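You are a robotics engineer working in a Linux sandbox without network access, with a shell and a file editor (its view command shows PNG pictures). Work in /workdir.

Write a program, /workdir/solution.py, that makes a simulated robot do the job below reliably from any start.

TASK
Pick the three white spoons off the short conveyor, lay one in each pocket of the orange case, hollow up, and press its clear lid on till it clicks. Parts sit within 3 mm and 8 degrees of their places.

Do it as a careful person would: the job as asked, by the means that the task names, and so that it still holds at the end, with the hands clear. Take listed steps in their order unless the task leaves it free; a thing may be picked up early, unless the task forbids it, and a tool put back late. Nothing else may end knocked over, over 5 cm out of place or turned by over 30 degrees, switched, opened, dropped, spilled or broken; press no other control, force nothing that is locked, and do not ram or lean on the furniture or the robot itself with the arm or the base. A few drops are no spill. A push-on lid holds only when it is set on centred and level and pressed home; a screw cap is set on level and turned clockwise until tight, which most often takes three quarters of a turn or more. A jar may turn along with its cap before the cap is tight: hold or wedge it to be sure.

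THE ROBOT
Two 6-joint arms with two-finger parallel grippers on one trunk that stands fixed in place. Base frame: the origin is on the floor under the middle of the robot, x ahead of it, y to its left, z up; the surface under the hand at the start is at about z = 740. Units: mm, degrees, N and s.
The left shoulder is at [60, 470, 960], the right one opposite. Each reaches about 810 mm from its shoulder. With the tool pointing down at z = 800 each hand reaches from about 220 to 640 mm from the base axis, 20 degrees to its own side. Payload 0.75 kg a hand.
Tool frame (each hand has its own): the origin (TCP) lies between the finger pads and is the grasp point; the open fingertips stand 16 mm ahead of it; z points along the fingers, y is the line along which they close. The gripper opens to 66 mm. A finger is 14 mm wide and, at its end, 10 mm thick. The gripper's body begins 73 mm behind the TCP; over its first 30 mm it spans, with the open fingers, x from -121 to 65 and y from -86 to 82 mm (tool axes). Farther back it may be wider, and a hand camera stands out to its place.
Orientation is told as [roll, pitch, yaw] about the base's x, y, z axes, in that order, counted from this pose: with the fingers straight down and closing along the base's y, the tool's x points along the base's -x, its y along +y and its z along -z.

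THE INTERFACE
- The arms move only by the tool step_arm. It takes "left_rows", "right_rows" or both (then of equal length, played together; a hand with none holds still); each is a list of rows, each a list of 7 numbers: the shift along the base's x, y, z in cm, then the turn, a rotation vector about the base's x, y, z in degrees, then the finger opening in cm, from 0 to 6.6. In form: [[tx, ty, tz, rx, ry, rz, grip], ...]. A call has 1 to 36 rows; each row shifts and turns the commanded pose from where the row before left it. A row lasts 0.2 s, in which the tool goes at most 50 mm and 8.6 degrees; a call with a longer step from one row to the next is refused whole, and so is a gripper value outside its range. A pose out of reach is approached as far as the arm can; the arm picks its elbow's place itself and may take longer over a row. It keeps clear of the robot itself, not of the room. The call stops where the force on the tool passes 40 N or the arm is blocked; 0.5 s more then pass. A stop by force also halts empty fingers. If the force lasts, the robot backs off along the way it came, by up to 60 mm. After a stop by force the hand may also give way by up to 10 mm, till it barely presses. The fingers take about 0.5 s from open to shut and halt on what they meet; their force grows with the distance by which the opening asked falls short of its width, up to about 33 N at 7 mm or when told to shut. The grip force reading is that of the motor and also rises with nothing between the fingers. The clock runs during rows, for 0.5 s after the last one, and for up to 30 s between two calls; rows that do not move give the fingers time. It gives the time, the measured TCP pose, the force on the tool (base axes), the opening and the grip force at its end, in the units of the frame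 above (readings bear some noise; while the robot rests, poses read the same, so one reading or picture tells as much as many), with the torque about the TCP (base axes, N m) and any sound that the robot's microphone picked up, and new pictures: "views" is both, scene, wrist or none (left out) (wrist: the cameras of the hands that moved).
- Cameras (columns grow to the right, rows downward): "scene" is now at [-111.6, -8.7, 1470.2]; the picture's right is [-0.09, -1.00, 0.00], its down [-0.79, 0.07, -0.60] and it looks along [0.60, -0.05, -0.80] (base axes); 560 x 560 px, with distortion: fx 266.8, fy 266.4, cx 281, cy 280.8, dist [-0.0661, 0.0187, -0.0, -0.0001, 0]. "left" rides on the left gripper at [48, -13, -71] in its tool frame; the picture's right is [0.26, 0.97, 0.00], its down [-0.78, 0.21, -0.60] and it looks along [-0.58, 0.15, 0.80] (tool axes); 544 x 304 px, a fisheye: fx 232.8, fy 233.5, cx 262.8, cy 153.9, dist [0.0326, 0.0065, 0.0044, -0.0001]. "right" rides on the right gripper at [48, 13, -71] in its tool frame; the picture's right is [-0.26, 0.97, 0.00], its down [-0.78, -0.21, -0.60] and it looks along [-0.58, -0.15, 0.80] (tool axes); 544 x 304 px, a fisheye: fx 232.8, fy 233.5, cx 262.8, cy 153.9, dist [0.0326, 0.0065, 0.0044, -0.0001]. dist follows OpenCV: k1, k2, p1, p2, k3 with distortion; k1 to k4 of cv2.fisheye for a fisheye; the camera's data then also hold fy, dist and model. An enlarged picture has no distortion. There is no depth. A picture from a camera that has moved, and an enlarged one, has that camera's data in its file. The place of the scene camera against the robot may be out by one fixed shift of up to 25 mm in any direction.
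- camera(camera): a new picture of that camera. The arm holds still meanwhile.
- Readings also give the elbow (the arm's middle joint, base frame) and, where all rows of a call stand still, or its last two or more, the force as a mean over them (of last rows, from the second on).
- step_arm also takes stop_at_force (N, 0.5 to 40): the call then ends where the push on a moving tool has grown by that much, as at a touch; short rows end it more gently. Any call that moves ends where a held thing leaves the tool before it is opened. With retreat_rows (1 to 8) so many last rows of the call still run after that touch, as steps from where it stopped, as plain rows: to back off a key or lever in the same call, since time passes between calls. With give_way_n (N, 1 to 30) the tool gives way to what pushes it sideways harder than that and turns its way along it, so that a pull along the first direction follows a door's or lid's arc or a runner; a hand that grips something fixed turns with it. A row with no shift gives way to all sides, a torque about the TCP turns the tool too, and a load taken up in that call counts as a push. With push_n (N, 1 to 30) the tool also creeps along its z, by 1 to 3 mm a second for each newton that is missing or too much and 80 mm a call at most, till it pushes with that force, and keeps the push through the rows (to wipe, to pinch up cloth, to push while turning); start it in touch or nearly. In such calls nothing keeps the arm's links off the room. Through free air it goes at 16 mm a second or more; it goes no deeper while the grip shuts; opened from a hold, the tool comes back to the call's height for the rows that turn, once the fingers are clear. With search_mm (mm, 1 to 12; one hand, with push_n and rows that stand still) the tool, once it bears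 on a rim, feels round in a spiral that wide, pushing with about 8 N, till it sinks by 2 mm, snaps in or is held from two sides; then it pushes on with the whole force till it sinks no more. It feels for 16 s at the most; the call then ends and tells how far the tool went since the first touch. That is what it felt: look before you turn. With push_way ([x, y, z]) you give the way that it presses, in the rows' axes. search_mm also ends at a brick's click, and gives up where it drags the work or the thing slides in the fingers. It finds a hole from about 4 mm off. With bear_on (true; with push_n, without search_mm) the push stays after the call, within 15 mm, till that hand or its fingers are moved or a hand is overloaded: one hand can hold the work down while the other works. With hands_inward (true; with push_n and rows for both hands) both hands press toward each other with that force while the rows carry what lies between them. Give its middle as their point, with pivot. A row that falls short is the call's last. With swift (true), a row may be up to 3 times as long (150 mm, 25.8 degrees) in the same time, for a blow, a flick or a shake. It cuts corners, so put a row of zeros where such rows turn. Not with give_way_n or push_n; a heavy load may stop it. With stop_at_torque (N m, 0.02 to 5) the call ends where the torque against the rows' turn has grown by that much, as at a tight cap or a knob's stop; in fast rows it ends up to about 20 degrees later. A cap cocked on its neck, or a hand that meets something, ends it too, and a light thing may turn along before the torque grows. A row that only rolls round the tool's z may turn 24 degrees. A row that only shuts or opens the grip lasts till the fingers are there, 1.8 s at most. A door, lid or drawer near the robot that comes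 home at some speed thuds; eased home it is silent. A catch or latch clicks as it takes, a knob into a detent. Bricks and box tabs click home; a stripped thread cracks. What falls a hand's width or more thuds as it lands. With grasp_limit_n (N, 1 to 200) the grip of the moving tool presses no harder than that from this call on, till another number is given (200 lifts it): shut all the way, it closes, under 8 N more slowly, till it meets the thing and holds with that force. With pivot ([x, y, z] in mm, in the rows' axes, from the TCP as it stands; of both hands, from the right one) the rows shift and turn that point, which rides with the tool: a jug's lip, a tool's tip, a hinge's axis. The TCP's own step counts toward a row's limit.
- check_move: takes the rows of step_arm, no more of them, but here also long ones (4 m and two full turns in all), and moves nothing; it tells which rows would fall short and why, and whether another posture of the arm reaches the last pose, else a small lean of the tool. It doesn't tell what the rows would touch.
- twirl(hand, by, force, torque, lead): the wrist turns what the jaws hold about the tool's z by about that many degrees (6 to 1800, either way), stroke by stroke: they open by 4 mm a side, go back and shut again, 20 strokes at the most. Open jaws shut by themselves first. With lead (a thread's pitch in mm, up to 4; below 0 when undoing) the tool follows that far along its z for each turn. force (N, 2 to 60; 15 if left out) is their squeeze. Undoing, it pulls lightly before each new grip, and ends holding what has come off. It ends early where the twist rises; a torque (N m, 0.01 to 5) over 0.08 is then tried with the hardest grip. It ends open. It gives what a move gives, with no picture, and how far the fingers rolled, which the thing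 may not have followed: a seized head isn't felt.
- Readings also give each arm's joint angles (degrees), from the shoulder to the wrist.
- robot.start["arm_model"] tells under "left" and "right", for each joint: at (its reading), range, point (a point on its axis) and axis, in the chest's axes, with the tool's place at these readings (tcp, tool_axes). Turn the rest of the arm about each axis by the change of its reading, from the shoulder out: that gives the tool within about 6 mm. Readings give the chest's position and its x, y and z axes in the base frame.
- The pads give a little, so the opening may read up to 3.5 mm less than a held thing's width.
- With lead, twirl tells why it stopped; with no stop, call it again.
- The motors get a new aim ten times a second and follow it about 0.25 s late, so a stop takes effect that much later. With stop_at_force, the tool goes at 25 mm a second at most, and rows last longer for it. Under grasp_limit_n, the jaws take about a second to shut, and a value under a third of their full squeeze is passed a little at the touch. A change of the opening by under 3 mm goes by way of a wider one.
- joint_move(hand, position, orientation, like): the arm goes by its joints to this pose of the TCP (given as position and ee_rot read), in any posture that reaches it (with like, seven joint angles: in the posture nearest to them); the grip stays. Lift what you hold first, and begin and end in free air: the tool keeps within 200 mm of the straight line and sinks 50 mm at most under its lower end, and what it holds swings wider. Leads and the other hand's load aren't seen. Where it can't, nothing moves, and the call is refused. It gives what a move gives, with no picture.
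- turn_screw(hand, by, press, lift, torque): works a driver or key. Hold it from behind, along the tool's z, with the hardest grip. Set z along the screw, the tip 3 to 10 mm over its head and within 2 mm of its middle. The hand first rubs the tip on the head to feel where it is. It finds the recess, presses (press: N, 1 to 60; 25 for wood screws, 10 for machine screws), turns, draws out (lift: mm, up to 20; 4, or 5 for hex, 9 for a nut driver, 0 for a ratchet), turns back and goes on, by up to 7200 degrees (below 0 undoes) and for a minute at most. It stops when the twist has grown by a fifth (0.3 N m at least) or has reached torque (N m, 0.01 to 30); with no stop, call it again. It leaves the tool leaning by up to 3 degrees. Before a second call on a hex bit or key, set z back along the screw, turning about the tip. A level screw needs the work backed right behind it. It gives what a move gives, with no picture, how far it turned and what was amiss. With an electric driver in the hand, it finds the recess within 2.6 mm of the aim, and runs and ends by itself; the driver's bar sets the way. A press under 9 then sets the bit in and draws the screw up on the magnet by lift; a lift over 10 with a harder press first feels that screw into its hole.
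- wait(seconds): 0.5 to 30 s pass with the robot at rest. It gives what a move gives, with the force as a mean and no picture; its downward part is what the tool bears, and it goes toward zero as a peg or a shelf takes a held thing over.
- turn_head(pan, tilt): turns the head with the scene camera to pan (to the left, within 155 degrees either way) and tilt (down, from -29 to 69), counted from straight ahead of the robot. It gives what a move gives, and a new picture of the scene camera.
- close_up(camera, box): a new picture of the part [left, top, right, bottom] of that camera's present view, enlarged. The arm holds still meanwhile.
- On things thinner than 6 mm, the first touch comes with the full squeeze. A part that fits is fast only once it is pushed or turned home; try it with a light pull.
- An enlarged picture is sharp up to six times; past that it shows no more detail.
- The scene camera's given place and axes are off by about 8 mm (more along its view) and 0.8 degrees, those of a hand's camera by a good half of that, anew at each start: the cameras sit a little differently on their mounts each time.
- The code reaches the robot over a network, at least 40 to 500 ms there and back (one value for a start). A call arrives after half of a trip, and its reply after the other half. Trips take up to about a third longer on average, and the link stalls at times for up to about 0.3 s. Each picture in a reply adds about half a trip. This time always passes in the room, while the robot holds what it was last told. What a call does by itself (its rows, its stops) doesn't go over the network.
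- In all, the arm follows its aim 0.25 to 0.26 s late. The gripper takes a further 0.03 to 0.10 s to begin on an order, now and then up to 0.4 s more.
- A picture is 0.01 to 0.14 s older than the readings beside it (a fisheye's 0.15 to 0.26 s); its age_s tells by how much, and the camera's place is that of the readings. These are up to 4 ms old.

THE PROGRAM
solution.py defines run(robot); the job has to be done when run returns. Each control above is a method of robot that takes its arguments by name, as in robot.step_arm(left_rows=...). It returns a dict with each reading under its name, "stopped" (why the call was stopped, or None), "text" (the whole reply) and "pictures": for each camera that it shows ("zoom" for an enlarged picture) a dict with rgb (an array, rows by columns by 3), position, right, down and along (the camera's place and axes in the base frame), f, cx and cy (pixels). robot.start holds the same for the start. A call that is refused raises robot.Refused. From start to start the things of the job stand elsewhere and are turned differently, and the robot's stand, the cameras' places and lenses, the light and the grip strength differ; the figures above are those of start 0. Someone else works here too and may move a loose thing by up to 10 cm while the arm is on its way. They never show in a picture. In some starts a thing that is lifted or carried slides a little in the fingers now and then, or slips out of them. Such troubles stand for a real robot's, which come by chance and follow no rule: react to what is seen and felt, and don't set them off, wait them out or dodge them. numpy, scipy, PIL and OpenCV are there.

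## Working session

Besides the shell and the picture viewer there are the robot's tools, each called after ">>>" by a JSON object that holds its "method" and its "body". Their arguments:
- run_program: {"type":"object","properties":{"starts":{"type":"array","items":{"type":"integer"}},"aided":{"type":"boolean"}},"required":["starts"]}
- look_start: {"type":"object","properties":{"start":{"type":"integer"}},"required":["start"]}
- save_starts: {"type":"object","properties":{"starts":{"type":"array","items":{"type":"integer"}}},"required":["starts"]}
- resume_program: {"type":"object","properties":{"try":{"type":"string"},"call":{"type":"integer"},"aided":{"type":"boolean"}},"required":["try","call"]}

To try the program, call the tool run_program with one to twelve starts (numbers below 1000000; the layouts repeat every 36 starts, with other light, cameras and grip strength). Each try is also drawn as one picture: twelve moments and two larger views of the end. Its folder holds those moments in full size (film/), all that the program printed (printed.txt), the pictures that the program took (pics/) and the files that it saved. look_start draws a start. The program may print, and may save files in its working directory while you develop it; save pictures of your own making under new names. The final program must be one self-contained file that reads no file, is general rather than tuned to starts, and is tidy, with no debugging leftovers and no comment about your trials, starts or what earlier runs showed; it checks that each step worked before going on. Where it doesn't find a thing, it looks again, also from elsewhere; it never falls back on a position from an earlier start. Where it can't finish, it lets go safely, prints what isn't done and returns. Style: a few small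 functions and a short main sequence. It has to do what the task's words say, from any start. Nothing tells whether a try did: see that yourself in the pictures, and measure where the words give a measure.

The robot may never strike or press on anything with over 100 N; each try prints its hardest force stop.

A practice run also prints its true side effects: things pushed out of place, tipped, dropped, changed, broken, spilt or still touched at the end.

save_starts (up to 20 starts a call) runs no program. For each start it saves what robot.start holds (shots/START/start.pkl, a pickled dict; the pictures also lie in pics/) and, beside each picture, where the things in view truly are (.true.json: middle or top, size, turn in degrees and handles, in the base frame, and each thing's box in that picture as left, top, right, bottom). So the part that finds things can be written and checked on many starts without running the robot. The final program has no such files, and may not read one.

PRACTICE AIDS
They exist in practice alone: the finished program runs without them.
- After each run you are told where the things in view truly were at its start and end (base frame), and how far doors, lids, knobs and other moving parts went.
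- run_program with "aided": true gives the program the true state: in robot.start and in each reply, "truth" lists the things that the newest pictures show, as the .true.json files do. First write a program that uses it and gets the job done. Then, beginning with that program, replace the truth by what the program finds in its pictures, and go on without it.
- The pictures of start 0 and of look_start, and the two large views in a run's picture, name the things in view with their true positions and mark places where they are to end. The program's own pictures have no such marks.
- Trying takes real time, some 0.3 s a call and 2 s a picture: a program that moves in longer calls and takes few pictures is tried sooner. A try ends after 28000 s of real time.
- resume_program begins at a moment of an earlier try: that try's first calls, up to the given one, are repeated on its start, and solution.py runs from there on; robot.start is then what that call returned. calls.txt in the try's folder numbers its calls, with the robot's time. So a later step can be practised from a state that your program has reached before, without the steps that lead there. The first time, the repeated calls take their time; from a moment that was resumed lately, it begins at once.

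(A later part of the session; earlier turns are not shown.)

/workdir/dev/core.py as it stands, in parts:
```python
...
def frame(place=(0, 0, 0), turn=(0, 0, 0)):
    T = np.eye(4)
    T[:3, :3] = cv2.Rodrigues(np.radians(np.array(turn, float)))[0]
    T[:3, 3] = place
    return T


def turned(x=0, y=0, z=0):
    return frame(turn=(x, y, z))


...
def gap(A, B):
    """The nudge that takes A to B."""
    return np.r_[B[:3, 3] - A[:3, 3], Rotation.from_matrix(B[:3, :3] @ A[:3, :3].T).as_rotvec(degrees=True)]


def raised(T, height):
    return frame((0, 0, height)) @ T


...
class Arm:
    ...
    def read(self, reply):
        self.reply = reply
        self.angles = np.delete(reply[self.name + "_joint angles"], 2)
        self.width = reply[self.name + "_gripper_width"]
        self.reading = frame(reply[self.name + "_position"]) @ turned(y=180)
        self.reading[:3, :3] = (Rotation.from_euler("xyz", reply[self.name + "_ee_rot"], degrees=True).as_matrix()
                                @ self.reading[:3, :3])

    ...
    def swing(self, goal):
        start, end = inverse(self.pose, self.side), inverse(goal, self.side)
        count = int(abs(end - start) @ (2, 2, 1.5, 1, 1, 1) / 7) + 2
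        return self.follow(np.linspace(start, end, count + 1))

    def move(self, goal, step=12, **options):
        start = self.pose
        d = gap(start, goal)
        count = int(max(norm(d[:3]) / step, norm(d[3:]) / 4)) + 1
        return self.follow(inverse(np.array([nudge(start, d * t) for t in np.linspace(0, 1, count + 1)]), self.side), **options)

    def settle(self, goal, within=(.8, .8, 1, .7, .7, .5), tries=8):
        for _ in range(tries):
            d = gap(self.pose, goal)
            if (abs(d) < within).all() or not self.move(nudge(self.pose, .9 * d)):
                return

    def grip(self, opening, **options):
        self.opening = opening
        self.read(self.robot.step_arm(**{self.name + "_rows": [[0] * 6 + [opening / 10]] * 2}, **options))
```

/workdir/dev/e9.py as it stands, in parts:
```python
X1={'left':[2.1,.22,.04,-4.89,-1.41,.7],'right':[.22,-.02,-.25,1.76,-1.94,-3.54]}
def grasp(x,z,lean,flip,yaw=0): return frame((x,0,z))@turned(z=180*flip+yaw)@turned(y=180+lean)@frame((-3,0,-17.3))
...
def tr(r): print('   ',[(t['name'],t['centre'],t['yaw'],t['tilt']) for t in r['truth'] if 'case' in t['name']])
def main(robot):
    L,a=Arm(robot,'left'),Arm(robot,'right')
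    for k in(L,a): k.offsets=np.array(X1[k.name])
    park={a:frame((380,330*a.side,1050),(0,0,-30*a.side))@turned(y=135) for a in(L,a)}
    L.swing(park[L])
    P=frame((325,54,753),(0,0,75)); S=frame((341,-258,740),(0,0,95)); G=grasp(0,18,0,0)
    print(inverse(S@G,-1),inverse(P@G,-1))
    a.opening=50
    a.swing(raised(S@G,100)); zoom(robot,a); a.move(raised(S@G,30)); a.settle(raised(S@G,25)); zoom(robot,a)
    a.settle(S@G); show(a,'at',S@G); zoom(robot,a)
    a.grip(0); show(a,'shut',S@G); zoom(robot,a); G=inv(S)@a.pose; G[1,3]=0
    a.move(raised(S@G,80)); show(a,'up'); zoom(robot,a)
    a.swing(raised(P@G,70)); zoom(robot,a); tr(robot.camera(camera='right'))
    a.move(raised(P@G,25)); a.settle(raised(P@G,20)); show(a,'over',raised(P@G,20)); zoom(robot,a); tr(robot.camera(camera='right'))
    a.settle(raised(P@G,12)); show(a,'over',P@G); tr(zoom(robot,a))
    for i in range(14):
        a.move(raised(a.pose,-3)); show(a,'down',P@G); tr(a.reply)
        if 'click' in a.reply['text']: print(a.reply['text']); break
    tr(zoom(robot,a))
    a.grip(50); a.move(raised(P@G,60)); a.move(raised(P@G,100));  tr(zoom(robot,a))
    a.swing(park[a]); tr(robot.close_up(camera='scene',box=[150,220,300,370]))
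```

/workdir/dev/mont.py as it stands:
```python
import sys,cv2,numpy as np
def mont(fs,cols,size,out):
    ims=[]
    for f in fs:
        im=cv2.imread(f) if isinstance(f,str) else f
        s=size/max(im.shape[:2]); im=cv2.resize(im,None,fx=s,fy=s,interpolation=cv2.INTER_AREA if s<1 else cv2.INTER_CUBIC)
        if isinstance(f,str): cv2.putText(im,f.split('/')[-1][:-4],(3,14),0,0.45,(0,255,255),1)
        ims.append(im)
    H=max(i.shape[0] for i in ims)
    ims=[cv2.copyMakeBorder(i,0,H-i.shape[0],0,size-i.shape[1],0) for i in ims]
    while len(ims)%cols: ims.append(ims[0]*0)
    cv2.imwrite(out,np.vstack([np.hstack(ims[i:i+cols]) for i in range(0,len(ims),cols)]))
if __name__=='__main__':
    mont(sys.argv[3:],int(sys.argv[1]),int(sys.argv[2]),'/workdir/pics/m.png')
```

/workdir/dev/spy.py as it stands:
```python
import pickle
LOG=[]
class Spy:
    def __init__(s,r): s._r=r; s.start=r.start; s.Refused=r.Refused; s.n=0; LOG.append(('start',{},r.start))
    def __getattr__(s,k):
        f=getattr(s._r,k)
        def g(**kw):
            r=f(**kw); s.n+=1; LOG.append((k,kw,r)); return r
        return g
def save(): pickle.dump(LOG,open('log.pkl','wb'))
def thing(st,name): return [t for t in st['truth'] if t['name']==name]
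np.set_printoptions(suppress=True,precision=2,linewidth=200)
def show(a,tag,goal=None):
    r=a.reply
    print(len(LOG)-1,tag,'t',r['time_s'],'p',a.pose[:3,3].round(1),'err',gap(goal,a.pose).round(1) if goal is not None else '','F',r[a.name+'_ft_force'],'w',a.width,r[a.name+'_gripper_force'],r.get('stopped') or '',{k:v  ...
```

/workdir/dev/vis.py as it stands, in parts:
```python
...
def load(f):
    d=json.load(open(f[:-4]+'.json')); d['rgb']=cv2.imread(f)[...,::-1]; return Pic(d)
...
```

>>> {"method": "run_program", "body": {"starts": [1], "aided": true}}

```text
start 1: the program ran to its end; ended at 119 s after 68 calls; force stops 0; side effects: none; picture: runs/014_start1/film.png
truly, at the start (base frame, mm): spoon case middle [325.0, 54.0, 750.0], turned 75.0 degrees; long spoon middle [504.0, 137.0, 814.0], turned -62.0 degrees; long spoon middle [481.0, -85.0, 814.0], turned 162.0 degrees; long spoon middle [519.0, -179.0, 814.0], turned 132.0 degrees; case lid middle [341.0, -258.0, 757.0], turned 95.0 degrees; long scorched spoon middle [500.0, -300.0, 814.0], turned -160.0 degrees; long scorched spoon middle [505.0, -5.0, 814.0], turned 38.0 degrees
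truly, at the end (base frame, mm): spoon case middle [321.0, 58.0, 750.0], turned 75.0 degrees; long spoon middle [504.0, 137.0, 814.0], turned -62.0 degrees; long spoon middle [481.0, -85.0, 814.0], turned 162.0 degrees; long spoon middle [519.0, -179.0, 814.0], turned 132.0 degrees; case lid middle [321.0, 58.0, 771.0], turned 75.0 degrees; long scorched spoon middle [500.0, -300.0, 814.0], turned -160.0 degrees; door lever middle [672.0, 562.0, 1021.0], turned to -0.0 degrees (shut 0.0, open 40.0); long scorched spoon middle [505.0, -5.0, 814.0], turned 38.0 degrees
truly, parts that move: door lever turns from 0 (shut) to 40 (open) degrees: -0 at the start, -0 to -0 on the way, -0 at the end
  0.5 -0.4  0.1] F [0.1, 2.7, 3.6] w 15.5 22.5  
    [('spoon case', [325.0, 54.0, 750.0], 75.0, 0), ('case lid', [325.0, 54.0, 773.0], 74.0, 1)]
50 down t 83.0 p [327.   58.2 791.4] err [ 1.2  1.5  3.4  0.6 -0.4  0. ] F [1.7, 2.2, 6.3] w 15.5 23.0  
    [('spoon case', [325.0, 54.0, 750.0], 75.0, 0), ('case lid', [326.0, 54.0, 772.0], 74.0, 0)]
51 down t 84.2 p [327.   58.3 791.3] err [ 1.3  1.6  3.3  0.6 -0.4  0. ] F [-2.3, -2.3, 8.4] w 15.5 22.6  
    [('spoon case', [325.0, 54.0, 750.0], 75.0, 0), ('case lid', [326.0, 55.0, 772.0], 74.0, 0)]
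52 down t 85.4 p [327.3  58.7 791.3] err [ 1.5  2.   3.3  0.7 -0.5  0. ] F [-3.6, -5.5, 11.4] w 15.5 23.0  
    [('spoon case', [325.0, 54.0, 750.0], 75.0, 0), ('case lid', [326.0, 55.0, 772.0], 74.0, 0)]
53 down t 86.5 p [328.1  59.8 791.2] err [ 2.3  3.1  3.1  1.  -0.7 -0.1] F [-0.6, -1.5, 13.1] w 15.5 23.0  
    [('spoon case', [326.0, 56.0, 750.0], 74.0, 0), ('case lid', [326.0, 56.0, 772.0], 74.0, 0)]
54 down t 87.7 p [328.4  60.4 791. ] err [ 2.6  3.7  3.   1.3 -0.8 -0.1] F [-0.8, -1.0, 15.4] w 15.5 23.2  
    [('spoon case', [326.0, 56.0, 750.0], 74.0, 0), ('case lid', [327.0, 57.0, 772.0], 74.0, 0)]
55 down t 88.9 p [328.8  61.3 790.8] err [ 3.1  4.6  2.8  1.6 -0.9 -0.1] F [-2.4, -2.9, 17.1] w 15.5 22.9  
    [('spoon case', [327.0, 57.0, 750.0], 74.0, 0), ('case lid', [327.0, 58.0, 772.0], 74.0, 0)]
56 down t 90.1 p [329.1  61.7 789.9] err [ 3.3  5.   1.9  1.7 -1.  -0.1] F [-4.4, -8.5, 18.2] w 15.5 23.3  {'heard': 'snap'}
    [('spoon case', [328.0, 58.0, 750.0], 74.0, 0), ('case lid', [328.0, 58.0, 771.0], 74.0, 0)]
57 down t 91.3 p [329.3  62.1 789.9] err [ 3.5  5.4  1.9  1.7 -1.  -0.1] F [-6.8, -13.0, 20.2] w 15.5 22.9  
    [('spoon case', [328.0, 59.0, 750.0], 74.0, 0), ('case lid', [328.0, 59.0, 771.0], 74.0, 0)]
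58 down t 92.4 p [330.1  63.5 789.5] err [ 4.3  6.8  1.5  2.1 -1.2 -0.1] F [-3.5, -6.4, 20.9] w 15.5 23.0  
    [('spoon case', [328.0, 60.0, 750.0], 74.0, 0), ('case lid', [328.0, 60.0, 771.0], 74.0, 0)]
59 down t 93.6 p [331.   65.1 789.1] err [ 5.2  8.4  1.1  2.5 -1.4 -0.1] F [-0.4, 1.6, 22.3] w 15.5 22.9  
    [('spoon case', [329.0, 61.0, 750.0], 74.0, 0), ('case lid', [329.0, 61.0, 771.0], 74.0, 0)]
    [('spoon case', [329.0, 61.0, 750.0], 74.0, 0), ('case lid', [329.0, 61.0, 771.0], 74.0, 0)]
    [('spoon case', [321.0, 58.0, 750.0], 75.0, 0), ('case lid', [321.0, 58.0, 771.0], 75.0, 0)]
    [('spoon case', [321.0, 58.0, 750.0], 75.0, 0), ('case lid', [321.0, 58.0, 771.0], 75.0, 0)]
```

```bash
cd /workdir; head -24 runs/014_start1/printed.txt | cut -c1-200; python3 dev/mont.py 4 380 runs/014_start1/pics/*_zoom.png && echo ok
```

```text
[ 37.44  22.81 119.84   0.    37.35 -57.56] [ 63.23  63.28  36.99   0.    79.73 -11.77]
18 at t 38.6 p [ 341.2 -255.1  775.1] err [ 0.5 -0.1 -0.2 -0.  -0.2 -0. ] F [-1.0, -1.8, 2.5] w 49.9 0.0  
20 shut t 40.6 p [ 341.3 -255.2  775. ] err [ 0.6 -0.2 -0.3 -0.1 -0.2 -0.1] F [-0.8, -1.6, 3.5] w 15.5 23.0  
22 up t 43.4 p [ 338.7 -255.5  853.2] err  F [-0.3, 0.3, -5.8] w 15.5 23.3  
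    [('spoon case', [325.0, 54.0, 750.0], 75.0, 0), ('case lid', [329.0, 51.0, 829.0], 75.0, 2)]
34 over t 66.1 p [326.5  57.3 808.1] err [ 0.8  0.6  0.1 -0.   0.3 -0.2] F [0.0, 0.4, -3.0] w 15.5 22.7  
    [('spoon case', [325.0, 54.0, 750.0], 75.0, 0), ('case lid', [325.0, 53.0, 789.0], 74.0, 0)]
44 over t 76.7 p [326.1  57.9 801.8] err [ 0.4  1.2 13.8  0.4 -0.3  0.1] F [1.5, 4.8, 1.0] w 15.5 22.8  
    [('spoon case', [325.0, 54.0, 750.0], 75.0, 0), ('case lid', [325.0, 54.0, 782.0], 74.0, 0)]
46 down t 78.3 p [326.5  58.1 799.5] err [ 0.8  1.4 11.5  0.5 -0.3  0.1] F [-0.7, -0.3, 1.7] w 15.5 23.1  
    [('spoon case', [325.0, 54.0, 750.0], 75.0, 0), ('case lid', [325.0, 54.0, 781.0], 74.0, 1)]
47 down t 79.5 p [326.4  58.1 796.3] err [ 0.7  1.4  8.3  0.4 -0.3  0.1] F [-0.4, -0.9, 1.1] w 15.5 23.3  
    [('spoon case', [325.0, 54.0, 750.0], 75.0, 0), ('case lid', [325.0, 54.0, 777.0], 74.0, 0)]
48 down t 80.6 p [326.7  57.9 794.4] err [ 0.9  1.2  6.4  0.5 -0.4  0.1] F [0.6, 2.1, 1.1] w 15.5 23.4  
    [('spoon case', [325.0, 54.0, 750.0], 75.0, 0), ('case lid', [325.0, 54.0, 775.0], 74.0, 1)]
49 down t 81.8 p [326.9  57.9 792.1] err [ 1.1  1.2  4.1  0.5 -0.4  0.1] F [0.1, 2.7, 3.6] w 15.5 22.5  
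    [('spoon case', [325.0, 54.0, 750.0], 75.0, 0), ('case lid', [325.0, 54.0, 773.0], 74.0, 1)]
50 down t 83.0 p [327.   58.2 791.4] err [ 1.2  1.5  3.4  0.6 -0.4  0. ] F [1.7, 2.2, 6.3] w 15.5 23.0  
    [('spoon case', [325.0, 54.0, 750.0], 75.0, 0), ('case lid', [326.0, 54.0, 772.0], 74.0, 0)]
51 down t 84.2 p [327.   58.3 791.3] err [ 1.3  1.6  3.3  0.6 -0.4  0. ] F [-2.3, -2.3, 8.4] w 15.5 22.6  
    [('spoon case', [325.0, 54.0, 750.0], 75.0, 0), ('case lid', [326.0, 55.0, 772.0], 74.0, 0)]
52 down t 85.4 p [327.3  58.7 791.3] err [ 1.5  2.   3.3  0.7 -0.5  0. ] F [-3.6, -5.5, 11.4] w 15.5 23.0  
    [('spoon case', [325.0, 54.0, 750.0], 75.0, 0), ('case lid', [326.0, 55.0, 772.0], 74.0, 0)]
53 down t 86.5 p [328.1  59.8 791.2] err [ 2.3  3.1  3.1  1.  -0.7 -0.1] F [-0.6, -1.5, 13.1] w 15.5 23.0  
ok
```

View /workdir/pics/m.png

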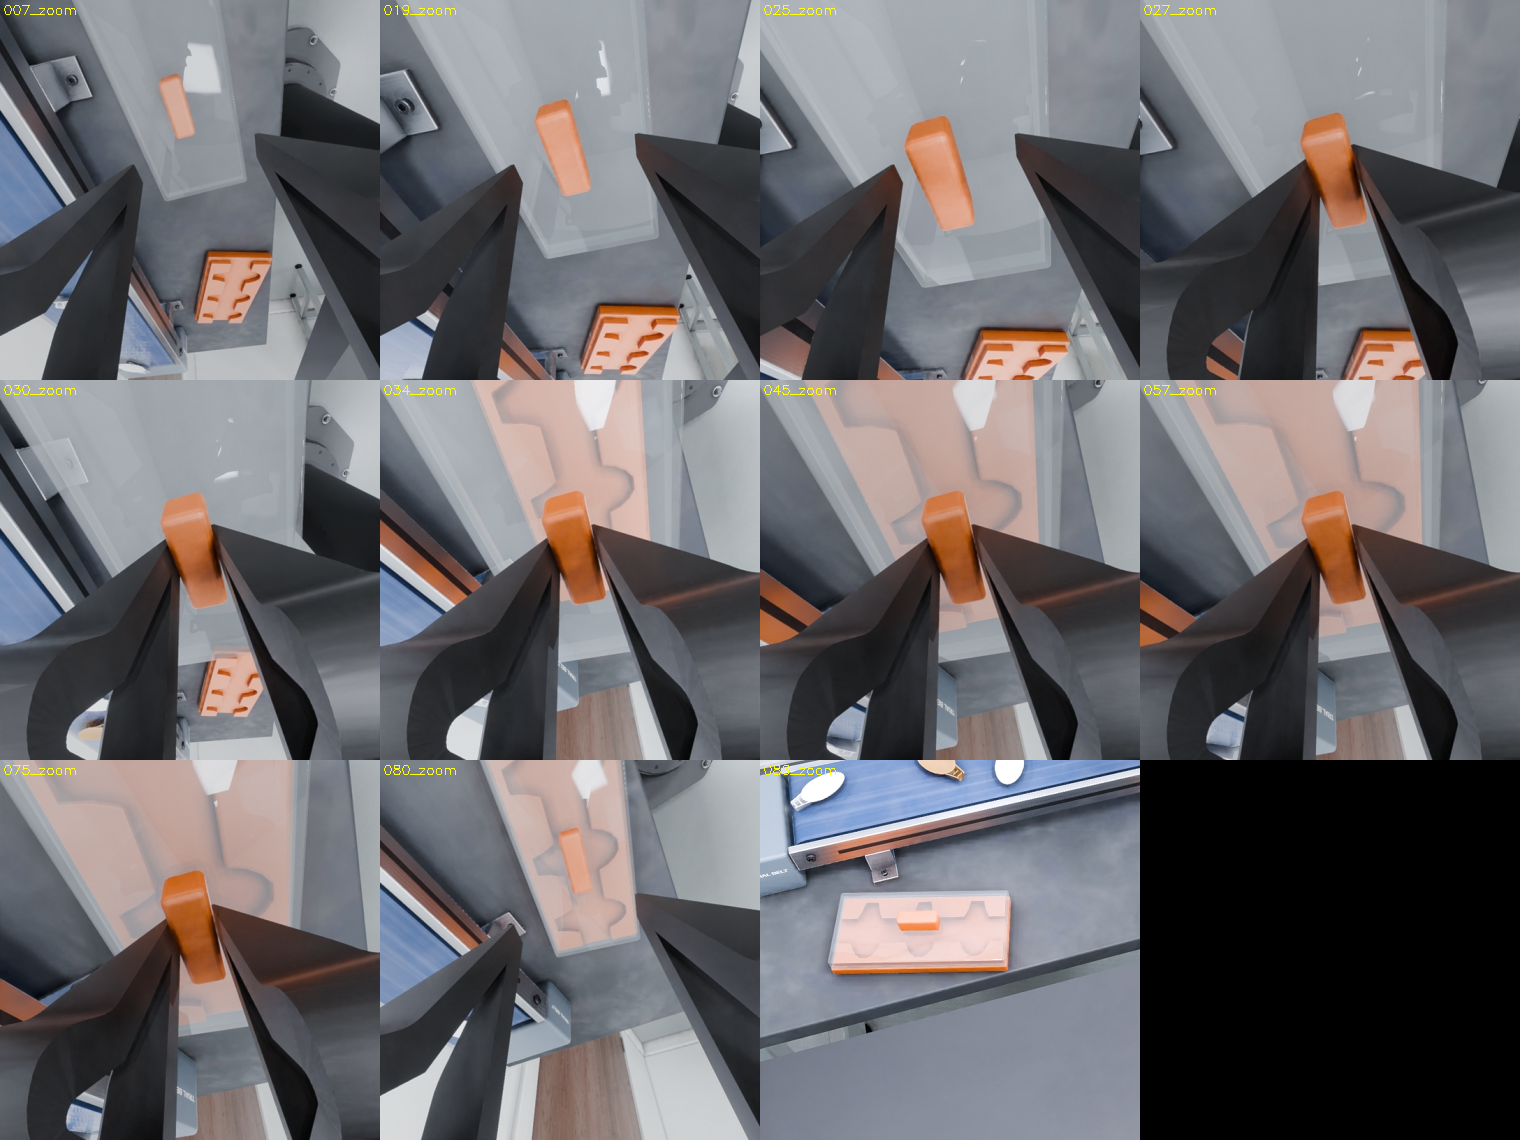

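```bash
cd /workdir; python3 - <<'EOF'
s=open('dev/e9.py').read()
i=s.index("def main")
s=s[:i]+'''
def tp(r,name,z):
    t=thing(r,name)[0]; return frame(np.add(t['centre'],[0,0,z]),(0,0,t['yaw']))
def main(robot):
    L,a=Arm(robot,'left'),Arm(robot,'right')
    for k in(L,a): k.offsets=np.array(X1[k.name])
    park={a:frame((380,330*a.side,1050),(0,0,-30*a.side))@turned(y=135) for a in(L,a)}
    L.swing(park[L])
    P=frame((325,54,755),(0,0,75)); S=frame((341,-258,740),(0,0,95)); G=grasp(0,18,0,0)
    a.opening=50
    a.swing(raised(S@G,100)); a.move(raised(S@G,30)); a.settle(S@G); a.grip(0); G=inv(S)@a.pose; G[1,3]=0
    a.move(raised(S@G,80)); a.swing(raised(P@G,70)); robot.camera(camera='right'); a.move(raised(P@G,20))
    for off in((2,0,0),(-2,0,0),(0,2,0),(0,-2,0),(3,0,0),(-3,0,0),(0,3,0),(0,-3,0),(4.5,0,0),(0,4.5,0),(0,0,2),(0,0,-2),(0,0,3.5)):
        P=tp(a.reply,'spoon case',5); Q=P@frame((*off[:2],0),(0,0,off[2]))@G
        a.settle(raised(Q,13)); 
        def rel(): return gap(np.eye(4),inv(P)@tp(a.reply,'case lid',-17))[[0,1,2,5]].round(1),thing(a.reply,'case lid')[0]['tilt'],a.reply['right_ft_force'][2]
        o=[rel()]
        for i in range(4): a.move(raised(a.pose,-4)); o.append(rel())
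        print(off,*[f'{x[0]} {x[1]} F{x[2]} |' for x in o],'case moved',gap(P,tp(a.reply,'spoon case',5))[[0,1,5]].round(1))
        a.move(raised(a.pose,20)); a.move(raised(Q,18))
'''
open('dev/e10.py','w').write(s)
EOF
cat dev/core.py dev/spy.py dev/e10.py > solution.py
```

```text
(no output)
```

>>> {"method": "run_program", "body": {"starts": [1], "aided": true}}

```text
start 1: the program ran to its end; ended at 229 s after 165 calls; force stops 0; side effects: sample case lid is still touched; picture: runs/015_start1/film.png
truly, at the start (base frame, mm): spoon case middle [325.0, 54.0, 750.0], turned 75.0 degrees; long spoon middle [504.0, 137.0, 814.0], turned -62.0 degrees; long spoon middle [481.0, -85.0, 814.0], turned 162.0 degrees; long spoon middle [519.0, -179.0, 814.0], turned 132.0 degrees; case lid middle [341.0, -258.0, 757.0], turned 95.0 degrees; long scorched spoon middle [500.0, -300.0, 814.0], turned -160.0 degrees; long scorched spoon middle [505.0, -5.0, 814.0], turned 38.0 degrees
truly, at the end (base frame, mm): spoon case middle [320.0, 44.0, 750.0], turned 75.0 degrees; long spoon middle [504.0, 137.0, 814.0], turned -62.0 degrees; long spoon middle [519.0, -179.0, 814.0], turned 132.0 degrees; case lid middle [320.0, 44.0, 793.0], turned 78.0 degrees; long scorched spoon middle [505.0, -5.0, 814.0], turned 38.0 degrees; door lever middle [672.0, 562.0, 1021.0], turned to -0.0 degrees (shut 0.0, open 40.0); long scorched spoon middle [500.0, -300.0, 814.0], turned -160.0 degrees
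truly, parts that move: door lever turns from 0 (shut) to 40 (open) degrees: -0 at the start, -0 to -0 on the way, -0 at the end
(2, 0, 0) [ 1.   0.3 14.   0. ] 0 F1.6 | [ 4.1  0.1 13.   0. ] 1 F1.0 | [2.9 0.8 8.  0. ] 1 F0.9 | [1.9 0.5 7.  0. ] 0 F3.1 | [ 3.2 -0.2  3.   0. ] 2 F4.9 | case moved [0. 0. 0.]
(-2, 0, 0) [-3.4  1.2 12.  -1. ] 3 F-3.6 | [-3.2  0.2 10.  -1. ] 2 F2.2 | [-3.2  0.2  8.  -1. ] 1 F2.5 | [-2.2  0.4  8.  -1. ] 1 F3.9 | [-1.9 -0.5  5.   0. ] 1 F4.3 | case moved [0. 0. 0.]
(0, 2, 0) [-1.7  2.6 14.   0. ] 0 F0.2 | [-0.8  2.9 10.  -1. ] 0 F1.3 | [-1.7  2.6  6.  -1. ] 0 F1.5 | [-0.8  2.9  6.  -1. ] 0 F4.3 | [ 0.4  2.2  5.  -1. ] 1 F7.7 | case moved [0. 0. 0.]
(0, -2, 0) [-0.7 -1.2 15.  -1. ] 1 F0.3 | [-1.7 -1.5 10.  -1. ] 1 F-0.3 | [-1.7 -1.5  7.  -1. ] 1 F0.9 | [-1.7 -1.5  6.  -1. ] 0 F2.1 | [-1.4 -2.4  6.  -1. ] 0 F4.2 | case moved [0. 0. 0.]
(3, 0, 0) [ 1.9  0.5 14.  -1. ] 0 F-0.7 | [ 2.9  0.8 13.  -1. ] 0 F1.3 | [ 1.9  0.5  9.  -1. ] 0 F0.2 | [ 1.7  1.5  6.  -1. ] 0 F1.6 | [ 1.9  0.5  6.  -1. ] 0 F3.2 | case moved [0. 0. 0.]
(-3, 0, 0) [-3.4  1.2 15.  -1. ] 1 F-3.6 | [-3.2  0.2 13.  -1. ] 0 F1.3 | [-3.2  0.2 10.  -1. ] 0 F1.7 | [-3.2  0.2  8.  -1. ] 0 F1.4 | [-3.2  0.2  5.  -1. ] 0 F3.5 | case moved [0. 0. 0.]
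(0, 3, 0) [-0.8  2.9 15.  -1. ] 0 F-3.8 | [-1.7  2.6 10.  -1. ] 0 F-0.3 | [-0.8  2.9  9.  -1. ] 0 F0.2 | [ 0.4  2.2  8.  -1. ] 1 F1.8 | [ 0.4  2.2  7.  -1. ] 1 F3.2 | case moved [0. 0. 0.]
(0, -3, 0) [-2.4 -2.7 13.  -1. ] 0 F-2.7 | [-3.6 -2.   7.  -1. ] 0 F0.4 | [-2.4 -2.7  6.  -1. ] 0 F3.2 | [-1.4 -2.4  5.  -1. ] 1 F5.4 | [-1.9 -0.5  1.   0. ] 1 F1.5 | case moved [ 0. -1.  0.]
(4.5, 0, 0) [ 3.6  2.  16.   0. ] 1 F-2.1 | [ 1.9  0.5 11.   0. ] 0 F1.7 | [1.7 1.5 7.  0. ] 0 F1.6 | [ 3.2 -0.2  6.   0. ] 0 F3.1 | [ 3.2 -0.2  5.   0. ] 1 F4.2 | case moved [0. 0. 0.]
(0, 4.5, 0) [-1.   3.9 14.  -1. ] 1 F-2.9 | [ 0.6  5.3 12.  -1. ] 0 F0.4 | [-0.6  6.1  9.  -1. ] 0 F1.4 | [0.6 5.3 8.  0. ] 0 F1.9 | [0.6 5.3 6.  0. ] 0 F3.9 | case moved [0. 0. 0.]
(0, 0, 2) [-1.  -0.3 14.   1. ] 0 F-4.0 | [-1.  -0.3 12.   1. ] 0 F0.5 | [ 0.3 -1.  11.   1. ] 0 F2.0 | [ 0.3 -1.   9.   1. ] 0 F1.8 | [0. 0. 6. 1.] 0 F5.8 | case moved [0. 0. 0.]
(0, 0, -2) [-1.2  0.7 15.  -3. ] 1 F1.5 | [-2.2  0.4 11.  -3. ] 1 F1.9 | [-0.3  1.   8.  -3. ] 1 F2.5 | [ 0.  0.  6. -3.] 0 F6.7 | [ 0.  0.  6. -3.] 0 F9.4 | case moved [0. 0. 0.]
(0, 0, 3.5) [-0.3  1.  15.   3. ] 0 F-1.4 | [ 1.   0.3 14.   3. ] 0 F0.5 | [ 1.   0.3 12.   3. ] 0 F1.3 | [ 2.2 -0.4  9.   3. ] 1 F1.3 | [ 2.2 -0.4  7.   3. ] 1 F4.1 | case moved [0. 0. 0.]
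```

```bash
cd /workdir; python3 - <<'EOF'
s=open('dev/e10.py').read()
i=s.index("    for off in")
s=s[:i]+'''
    for off in((2.5,0,0),(0,2.5,0),(-2,-2,0),(3,-3,1),(0,0,2),(-3,2,-1),(0,0,-2),(4,4,0)):
        P=tp(a.reply,'spoon case',5); Q=P@frame((*off[:2],0),(0,0,off[2]))@G
        a.settle(raised(Q,10)); 
        def rel(): return gap(np.eye(4),inv(P)@tp(a.reply,'case lid',-17))[[0,1,2,5]].round(1),thing(a.reply,'case lid')[0]['tilt'],a.reply['right_ft_force'][2]
        o=[rel()]; t0=a.reply['time_s']
        a.read(robot.step_arm(right_rows=[[0]*7]*3,push_n=8,search_mm=6,push_way=[0,0,-1])); o.append(rel())
        print(off,*[f'{x[0]} {x[1]} F{x[2]} |' for x in o],'case moved',gap(P,tp(a.reply,'spoon case',5))[[0,1,5]].round(1),round(a.reply['time_s']-t0,1),a.reply['stopped'],a.reply.get('heard'),[k for k in a.reply if k not in robot.start])
        a.move(raised(a.pose,20)); a.move(raised(Q,18))
'''
open('dev/e11.py','w').write(s)
EOF
cat dev/core.py dev/spy.py dev/e11.py > solution.py
```

```text
(no output)
```

>>> {"method": "run_program", "body": {"starts": [1], "aided": true}}

```text
start 1: the program ran to its end; ended at 244 s after 61 calls; force stops 0; side effects: sample case lid is still touched; picture: runs/016_start1/film.png
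truly, at the start (base frame, mm): spoon case middle [325.0, 54.0, 750.0], turned 75.0 degrees; long spoon middle [504.0, 137.0, 814.0], turned -62.0 degrees; long spoon middle [481.0, -85.0, 814.0], turned 162.0 degrees; long spoon middle [519.0, -179.0, 814.0], turned 132.0 degrees; case lid middle [341.0, -258.0, 757.0], turned 95.0 degrees; long scorched spoon middle [500.0, -300.0, 814.0], turned -160.0 degrees; long scorched spoon middle [505.0, -5.0, 814.0], turned 38.0 degrees
truly, at the end (base frame, mm): spoon case middle [318.0, 36.0, 750.0], turned 65.0 degrees; long spoon middle [504.0, 137.0, 814.0], turned -62.0 degrees; long spoon middle [519.0, -179.0, 814.0], turned 132.0 degrees; case lid middle [321.0, 45.0, 800.0], turned 65.0 degrees; long scorched spoon middle [505.0, -5.0, 814.0], turned 38.0 degrees; door lever middle [672.0, 562.0, 1021.0], turned to -0.0 degrees (shut 0.0, open 40.0); long scorched spoon middle [500.0, -300.0, 814.0], turned -160.0 degrees
truly, parts that move: door lever turns from 0 (shut) to 40 (open) degrees: -0 at the start, -0 to -0 on the way, -0 at the end
(2.5, 0, 0) [ 0.7  1.2 11.   0. ] 0 F-1.1 | [ 3.9  1.   0.  -2. ] 0 F10.6 | case moved [ 0.  4. -2.] 18.4 None None ['left_mean force', 'right_mean force', "right joints allow a turn about the tool's z of", 'the right tool went since the first touch']
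(0, 2.5, 0) [-1.1  3.8 11.  -0. ] 1 F-0.5 | [-0.6  1.9  3.  -1. ] 4 F8.2 | case moved [ 2. -1. -1.] 18.1 None None ['left_mean force', 'right_mean force', "right joints allow a turn about the tool's z of", 'the right tool went since the first touch']
(-2, -2, 0) [-3.8 -1.2  9.  -1. ] 2 F-3.8 | [-3.8 -4.4  4.  -2. ] 3 F9.3 | case moved [-3. -3. -2.] 18.5 None None ['left_mean force', 'right_mean force', "right joints allow a turn about the tool's z of", 'the right tool went since the first touch']
(3, -3, 1) [ 2.3 -3.4 13.   1. ] 2 F-4.1 | [ 1.7 -4.7  5.  -2. ] 2 F8.9 | case moved [ 0.  3. -2.] 19.0 None None ['left_mean force', 'right_mean force', "right joints allow a turn about the tool's z of", 'the right tool went since the first touch']
(0, 0, 2) [-1.3  0.6 15.   2. ] 1 F-3.5 | [-2. -3.  2.  1.] 2 F10.2 | case moved [4. 2. 0.] 19.0 None None ['left_mean force', 'right_mean force', "right joints allow a turn about the tool's z of", 'the right tool went since the first touch']
(-3, 2, -1) [-3.9  1.7 15.  -2. ] 1 F1.6 | [ 5.   6.3  5.  -3. ] 1 F9.8 | case moved [2. 5. 0.] 18.2 None None ['left_mean force', 'right_mean force', "right joints allow a turn about the tool's z of", 'the right tool went since the first touch']
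(0, 0, -2) [-1.3  0.6 16.  -3. ] 0 F1.1 | [ 3.7  1.5  6.  -5. ] 0 F8.8 | case moved [ 1. 14. -2.] 18.4 None None ['left_mean force', 'right_mean force', "right joints allow a turn about the tool's z of", 'the right tool went since the first touch']
(4, 4, 0) [ 2.8  3.5 16.  -1. ] 1 F-2.3 | [-1.3  0.5  1.  -1. ] 0 F0.2 | case moved [-1. -1.  0.] 17.8 stopped in row 3 (right hand): it sank and bears again, or is held from two sides; the commanded pose is now the measured one None ['left_mean force', 'right_mean force', "right joints allow a turn about the tool's z of", 'the right tool went since the first touch', 'stopped in row 3 (right hand)']
```

```bash
cd /workdir; python3 - <<'EOF'
s=open('dev/e10.py').read()
i=s.index("    for off in")
s=s[:i]+'''
    for k,off in enumerate(((0,0,0),(2,0,0),(0,2,0),(-2,-2,0),(2,-2,1),(0,0,1.5),(-2,2,-1),(0,0,-1.5),(2,2,0),(1,-1,1),(-1,-1,-1),(-2,0,1))):
        sx,sy=((1,1),(-1,-1),(1,-1),(-1,1))[k%4]
        P=tp(a.reply,'spoon case',5); E=P@frame((*off[:2],0),(0,0,off[2]))
        def at(o,z,t): return E@frame((o*sx,o*sy,z),(-3.2*sy*t,1.6*sx*t,0))@G
        def rel(): return gap(np.eye(4),inv(tp(a.reply,'spoon case',5))@tp(a.reply,'case lid',-17))[[0,1,2,5]].round(1),thing(a.reply,'case lid')[0]['tilt'],a.reply['right_ft_force'][2]
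        o=[]
        a.settle(at(3.5,14,1)); o.append(rel())
        a.settle(at(3.5,6.5,1),(1.2,1.2,1,1,1,1),4); o.append(rel())
        a.move(at(-4,6,1),step=2); o.append(rel())
        a.move(at(-5.5,-2,0),step=2); o.append(rel())
        print(off,(sx,sy),*[f'{x[0]} {x[1]} F{x[2]} |' for x in o],'case moved',gap(P,tp(a.reply,'spoon case',5))[[0,1,5]].round(1))
        a.move(raised(a.pose,20)); a.move(at(0,18,0))
'''
open('dev/e12.py','w').write(s)
EOF
cat dev/core.py dev/spy.py dev/e12.py > solution.py
```

```text
(no output)
```

>>> {"method": "run_program", "body": {"starts": [1], "aided": true}}

```text
start 1: the program ran to its end; ended at 262 s after 202 calls; force stops 1, the hardest at 43 N; side effects: sample case is still touched; picture: runs/017_start1/film.png
truly, at the start (base frame, mm): spoon case middle [325.0, 54.0, 750.0], turned 75.0 degrees; long spoon middle [504.0, 137.0, 814.0], turned -62.0 degrees; long spoon middle [481.0, -85.0, 814.0], turned 162.0 degrees; long spoon middle [519.0, -179.0, 814.0], turned 132.0 degrees; case lid middle [341.0, -258.0, 757.0], turned 95.0 degrees; long scorched spoon middle [500.0, -300.0, 814.0], turned -160.0 degrees; long scorched spoon middle [505.0, -5.0, 814.0], turned 38.0 degrees
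truly, at the end (base frame, mm): spoon case middle [314.0, 107.0, 750.0], turned 72.0 degrees; long spoon middle [504.0, 137.0, 814.0], turned -62.0 degrees; long spoon middle [481.0, -85.0, 814.0], turned 162.0 degrees; long spoon middle [519.0, -179.0, 814.0], turned 132.0 degrees; case lid middle [328.0, -261.0, 757.0], turned 94.0 degrees; long scorched spoon middle [505.0, -5.0, 814.0], turned 38.0 degrees; door lever middle [672.0, 562.0, 1021.0], turned to -0.0 degrees (shut 0.0, open 40.0); long scorched spoon middle [500.0, -300.0, 814.0], turned -160.0 degrees
truly, parts that move: door lever turns from 0 (shut) to 40 (open) degrees: -0 at the start, -0 to -0 on the way, -0 at the end
(0, 0, 0) (1, 1) [-353.6 -122.7  -15.    21. ] 0 F-1.5 | [-353.6 -122.7  -15.    21. ] 0 F-0.7 | [-353.6 -122.7  -15.    21. ] 0 F-0.7 | [-353.6 -122.7  -15.    21. ] 0 F-1.7 | case moved [0. 0. 0.]
(2, 0, 0) (-1, -1) [-353.6 -122.7  -15.    21. ] 0 F0.2 | [-353.6 -122.7  -15.    21. ] 0 F0.9 | [-353.6 -122.7  -15.    21. ] 0 F2.7 | [-353.6 -122.7  -15.    21. ] 0 F1.8 | case moved [0. 0. 0.]
(0, 2, 0) (1, -1) [-353.6 -122.7  -15.    21. ] 0 F-1.8 | [-353.6 -122.7  -15.    21. ] 0 F0.3 | [-353.6 -122.7  -15.    21. ] 0 F1.5 | [-353.6 -122.7  -15.    21. ] 0 F10.4 | case moved [0. 0. 0.]
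(-2, -2, 0) (-1, 1) [-354.8 -122.1  -15.    21. ] 0 F12.1 | [-355.8 -122.4  -15.    21. ] 0 F16.4 | [-356.7 -122.7  -15.    21. ] 0 F20.8 | [-356.7 -122.7  -15.    21. ] 0 F25.3 | case moved [3. 9. 0.]
(2, -2, 1) (1, 1) [-353.6 -122.7  -15.    21. ] 0 F17.7 | [-353.6 -122.7  -15.    21. ] 0 F19.5 | [-353.6 -122.7  -15.    21. ] 0 F23.4 | [-353.6 -122.7  -15.    21. ] 0 F26.6 | case moved [0. 0. 0.]
(0, 0, 1.5) (-1, -1) [-349.2 -123.5  -15.    21. ] 0 F25.8 | [-351.4 -123.1  -15.    21. ] 0 F30.3 | [-352.3 -123.4  -15.    21. ] 0 F30.2 | [-352.3 -123.4  -15.    21. ] 0 F35.1 | case moved [1. 3. 0.]
(-2, 2, -1) (1, -1) [-352.2 -117.6  -15.    20. ] 0 F25.0 | [-352.2 -117.6  -15.    20. ] 0 F28.8 | [-352.2 -117.6  -15.    20. ] 0 F32.9 | [-352.2 -117.6  -15.    20. ] 0 F36.0 | case moved [0. 0. 0.]
(0, 0, -1.5) (-1, 1) [-345.4 -125.5  -15.    21. ] 0 F37.0 | [-344.1 -128.6  -15.    22. ] 0 F1.4 | [-350.7 -127.6  -15.    22. ] 0 F2.8 | [-351.  -126.7  -15.    22. ] 0 F11.7 | case moved [ 7.  6. -2.]
(2, 2, 0) (1, 1) [-346.6 -127.3  -15.    22. ] 0 F9.5 | [-347.6 -127.7  -15.    22. ] 0 F14.8 | [-347.6 -127.7  -15.    22. ] 0 F16.5 | [-347.6 -127.7  -15.    22. ] 0 F24.0 | case moved [1. 2. 0.]
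(1, -1, 1) (-1, -1) [-344.4 -127.7  -15.    22. ] 0 F23.0 | [-347.6 -127.7  -15.    22. ] 0 F26.3 | [-347.6 -127.7  -15.    22. ] 0 F30.4 | [-347.6 -127.7  -15.    22. ] 0 F33.0 | case moved [1. 4. 0.]
(-1, -1, -1) (1, -1) [-346.6 -127.3  -15.    22. ] 0 F21.3 | [-346.6 -127.3  -15.    22. ] 0 F23.8 | [-346.6 -127.3  -15.    22. ] 0 F23.7 | [-346.6 -127.3  -15.    22. ] 0 F29.3 | case moved [0. 0. 0.]
(-2, 0, 1) (-1, 1) [-343.5 -127.4  -15.    22. ] 0 F30.9 | [-348.8 -127.   -15.    22. ] 0 F33.3 | [-348.8 -127.   -15.    22. ] 0 F34.9 | [-348.8 -127.   -15.    22. ] 0 F36.5 | case moved [2. 5. 0.]
```

```bash
cd /workdir/dev; cat > lg.py <<'EOF'
import pickle,sys
L=pickle.load(open(f'/workdir/runs/{sys.argv[1]}/log.pkl','rb'))
for i in range(int(sys.argv[2]),min(len(L),int(sys.argv[3]))):
    k,kw,r=L[i]; h='left' if 'left_rows' in kw else 'right'
    if k!='step_arm': print(i,k,kw); continue
    print(i,h[0],len(kw[h+'_rows']),r['time_s'],r[h+'_position'],r[h+'_ft_force'],'w',r[h+'_gripper_width'],r[h+'_gripper_force'],r['stopped'] or '',r.get('heard') or '',[(t['centre'],t['yaw'],t['tilt']) for t in r.get('truth',[]) if len(sys.argv)>4 and sys.argv[4] in t['name']])
EOF
python3 lg.py 017_start1 4 22 lid
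```

```text
4 r 7 23.1 [337.6, -266.6, 805.5] [2.0, 0.1, 3.0] w 49.9 0.0   [([341.0, -258.0, 757.0], 95.0, 0)]
5 r 4 24.7 [336.9, -264.9, 776.9] [1.4, 0.4, 2.5] w 49.9 0.0   [([341.0, -258.0, 757.0], 95.0, 0)]
6 r 2 25.9 [336.9, -265.0, 774.5] [0.7, -0.1, 2.9] w 49.9 0.0   [([341.0, -258.0, 757.0], 95.0, 0)]
7 r 2 27.5 [336.6, -264.7, 774.4] [3.1, 2.1, 7.0] w 15.3 23.3   [([335.0, -259.0, 757.0], 95.0, 0)]
8 r 8 29.8 [336.1, -266.3, 852.9] [-1.1, -0.6, -4.3] w 0.0 18.6   [([328.0, -261.0, 757.0], 94.0, 0)]
9 r 36 30.8 [337.5, -265.1, 854.1] [2.1, 2.6, 1.1] w 0.0 18.2 stopped in row 1 (right hand): the held thing left the tool; the commanded pose is now the measured one  [([328.0, -261.0, 757.0], 94.0, 0)]
10 camera {'camera': 'right'}
11 r 28 37.6 [331.0, 40.7, 799.9] [-6.8, -15.7, 0.8] w 0.0 17.8   [([328.0, -261.0, 757.0], 94.0, 0)]
12 r 7 39.8 [302.6, 69.5, 799.5] [-1.4, -5.0, 1.7] w 0.0 17.9   [([328.0, -261.0, 757.0], 94.0, 0)]
13 r 5 41.6 [301.6, 69.9, 798.5] [2.8, 4.2, 0.9] w 0.0 17.7   [([328.0, -261.0, 757.0], 94.0, 0)]
14 r 5 43.4 [300.5, 70.6, 802.7] [0.6, 0.4, -1.3] w 0.0 17.7   [([328.0, -261.0, 757.0], 94.0, 0)]
15 r 5 45.2 [298.4, 68.9, 796.4] [2.2, 5.5, -0.4] w 0.0 18.4   [([328.0, -261.0, 757.0], 94.0, 0)]
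16 r 5 46.2 [298.3, 68.9, 796.3] [2.9, 7.1, -0.3] w 0.0 18.4   [([328.0, -261.0, 757.0], 94.0, 0)]
17 r 5 47.9 [297.3, 69.1, 796.8] [-1.1, -3.2, -1.6] w 0.0 17.8   [([328.0, -261.0, 757.0], 94.0, 0)]
18 r 5 48.9 [297.1, 69.1, 797.0] [-1.5, -3.9, 0.3] w 0.0 17.8   [([328.0, -261.0, 757.0], 94.0, 0)]
19 r 5 50.7 [297.4, 70.2, 796.4] [-1.7, -5.3, -1.5] w 0.0 18.1   [([328.0, -261.0, 757.0], 94.0, 0)]
20 r 5 51.7 [297.3, 70.3, 796.6] [-2.4, -4.9, -1.2] w 0.0 18.3   [([328.0, -261.0, 757.0], 94.0, 0)]
21 r 5 53.5 [297.7, 73.1, 799.8] [-2.4, -5.6, 0.3] w 0.0 18.6   [([328.0, -261.0, 757.0], 94.0, 0)]
```

```bash
cd /workdir/dev; python3 lg.py 016_start1 4 12 lid; python3 lg.py 015_start1 4 12 lid;  python3 lg.py 010_start1 84 91 "long spoon" | cut -c1-330; cat ../runs/017_start1/calls.txt | head -12 | cut -c1-200
```

```text
4 r 7 23.1 [337.6, -266.6, 805.5] [2.0, 0.1, 3.0] w 49.9 0.0   [([341.0, -258.0, 757.0], 95.0, 0)]
5 r 4 24.7 [336.9, -264.9, 776.9] [1.4, 0.4, 2.5] w 49.9 0.0   [([341.0, -258.0, 757.0], 95.0, 0)]
6 r 2 25.9 [336.9, -265.0, 774.5] [0.7, -0.1, 2.9] w 49.9 0.0   [([341.0, -258.0, 757.0], 95.0, 0)]
7 r 2 27.5 [336.6, -264.7, 774.4] [3.1, 2.1, 7.0] w 15.3 23.3   [([335.0, -259.0, 757.0], 95.0, 0)]
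8 r 8 29.8 [335.9, -266.6, 852.0] [-1.1, -0.5, -5.2] w 15.3 22.7   [([333.0, -261.0, 835.0], 95.0, 0)]
9 r 36 37.8 [379.9, -40.0, 858.9] [-6.6, -11.1, -0.7] w 15.3 23.2   [([376.0, -34.0, 843.0], 81.0, 1)]
10 r 19 42.4 [334.2, 44.4, 848.7] [-6.6, -14.4, -0.6] w 15.3 22.9   [([328.0, 50.0, 833.0], 74.0, 1)]
11 camera {'camera': 'right'}
4 r 7 23.1 [337.7, -266.8, 806.0] [2.2, 0.0, 3.0] w 49.9 0.0   [([341.0, -258.0, 757.0], 95.0, 0)]
5 r 4 24.7 [335.0, -266.9, 775.1] [-1.9, -1.7, 1.7] w 49.9 0.0   [([341.0, -258.0, 757.0], 95.0, 0)]
6 r 2 25.9 [335.4, -266.4, 774.8] [-3.6, -3.3, 1.0] w 49.9 0.0   [([341.0, -258.0, 757.0], 95.0, 0)]
7 r 2 27.1 [337.3, -263.5, 774.4] [-1.7, -2.7, 1.5] w 49.9 0.1   [([341.0, -258.0, 757.0], 95.0, 0)]
8 r 2 28.3 [335.6, -263.3, 773.9] [-5.4, -4.0, 1.8] w 49.9 0.1   [([341.0, -258.0, 757.0], 95.0, 0)]
9 r 2 29.4 [337.7, -262.8, 776.1] [-0.1, 0.8, -3.2] w 49.9 0.1   [([341.0, -258.0, 757.0], 95.0, 0)]
10 r 2 30.6 [339.2, -263.8, 775.5] [0.9, 1.5, 2.3] w 49.9 0.1   [([341.0, -258.0, 757.0], 95.0, 0)]
11 r 2 31.8 [336.3, -264.9, 773.6] [-1.4, 0.1, 2.1] w 49.9 0.0   [([341.0, -258.0, 757.0], 95.0, 0)]
84 r 2 152.9 [473.9, -94.1, 828.4] [3.6, 2.4, -4.6] w 54.5 0.1   [([330.0, 115.0, 759.0], 162.0, 2), ([481.0, -85.0, 814.0], 162.0, 0), ([328.0, 51.0, 761.0], 173.0, 11)]
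85 close_up {'camera': 'right', 'box': [113, 4, 413, 304]}
86 r 2 154.7 [473.4, -93.8, 830.5] [-1.8, -2.7, -0.1] w 32.2 23.0   [([330.0, 115.0, 759.0], 162.0, 2), ([480.0, -91.0, 816.0], 168.0, 2), ([328.0, 51.0, 761.0], 173.0, 11)]
87 close_up {'camera': 'right', 'box': [113, 4, 413, 304]}
88 r 6 157.1 [475.6, -93.5, 884.9] [0.4, -0.8, -3.4] w 32.2 22.5   [([330.0, 115.0, 759.0], 162.0, 2), ([482.0, -91.0, 870.0], 169.0, 2), ([328.0, 51.0, 761.0], 173.0, 11)]
89 close_up {'camera': 'right', 'box': [113, 4, 413, 304]}
90 r 20 159.3 [451.7, -73.3, 888.9] [-9.2, -8.9, -1.6] w 0.2 18.3 stopped in row 5 (right hand): the held thing left the tool; the commanded pose is now the measured one  [([330.0, 115.0, 759.0], 162.0, 2), ([523.0, -136.0, 814.0], 11.0, 0), ([328.0, 51.0, 761.0], 173.0, 11)]
1 8.0 s step_arm
2 14.2 s step_arm
3 20.9 s step_arm
4 23.1 s step_arm
5 24.7 s step_arm
6 25.9 s step_arm
7 27.5 s step_arm
8 29.8 s step_arm
9 30.8 s step_arm
10 31.1 s camera
11 37.6 s step_arm
12 39.8 s step_arm
```

```bash
cd /workdir; python3 - <<'EOF'
s=open('dev/e12.py').read()
i=s.index("    a.opening=50"); j=s.index("    for k,off in")
s=s[:i]+'''    def pick():
        while True:
            S=tp(robot.camera(camera='scene'),'case lid',-17); G=grasp(0,18,0,0)
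            a.opening=50; a.move(raised(a.pose,50))
            a.swing(raised(S@G,100)); a.move(raised(S@G,30)); a.settle(S@G); a.grip(0); G=inv(S)@a.pose; G[1,3]=0
            a.move(raised(S@G,80)); a.swing(raised(P@G,70)); robot.camera(camera='right')
            if a.width>10: a.move(raised(P@G,20)); return G
            print('lost')
    G=pick()
'''+s[j:].replace("        sx,sy=","        if a.width<10: return\n        sx,sy=")
open('dev/e12.py','w').write(s)
EOF
cat dev/core.py dev/spy.py dev/e12.py > solution.py
```

```text
(no output)
```

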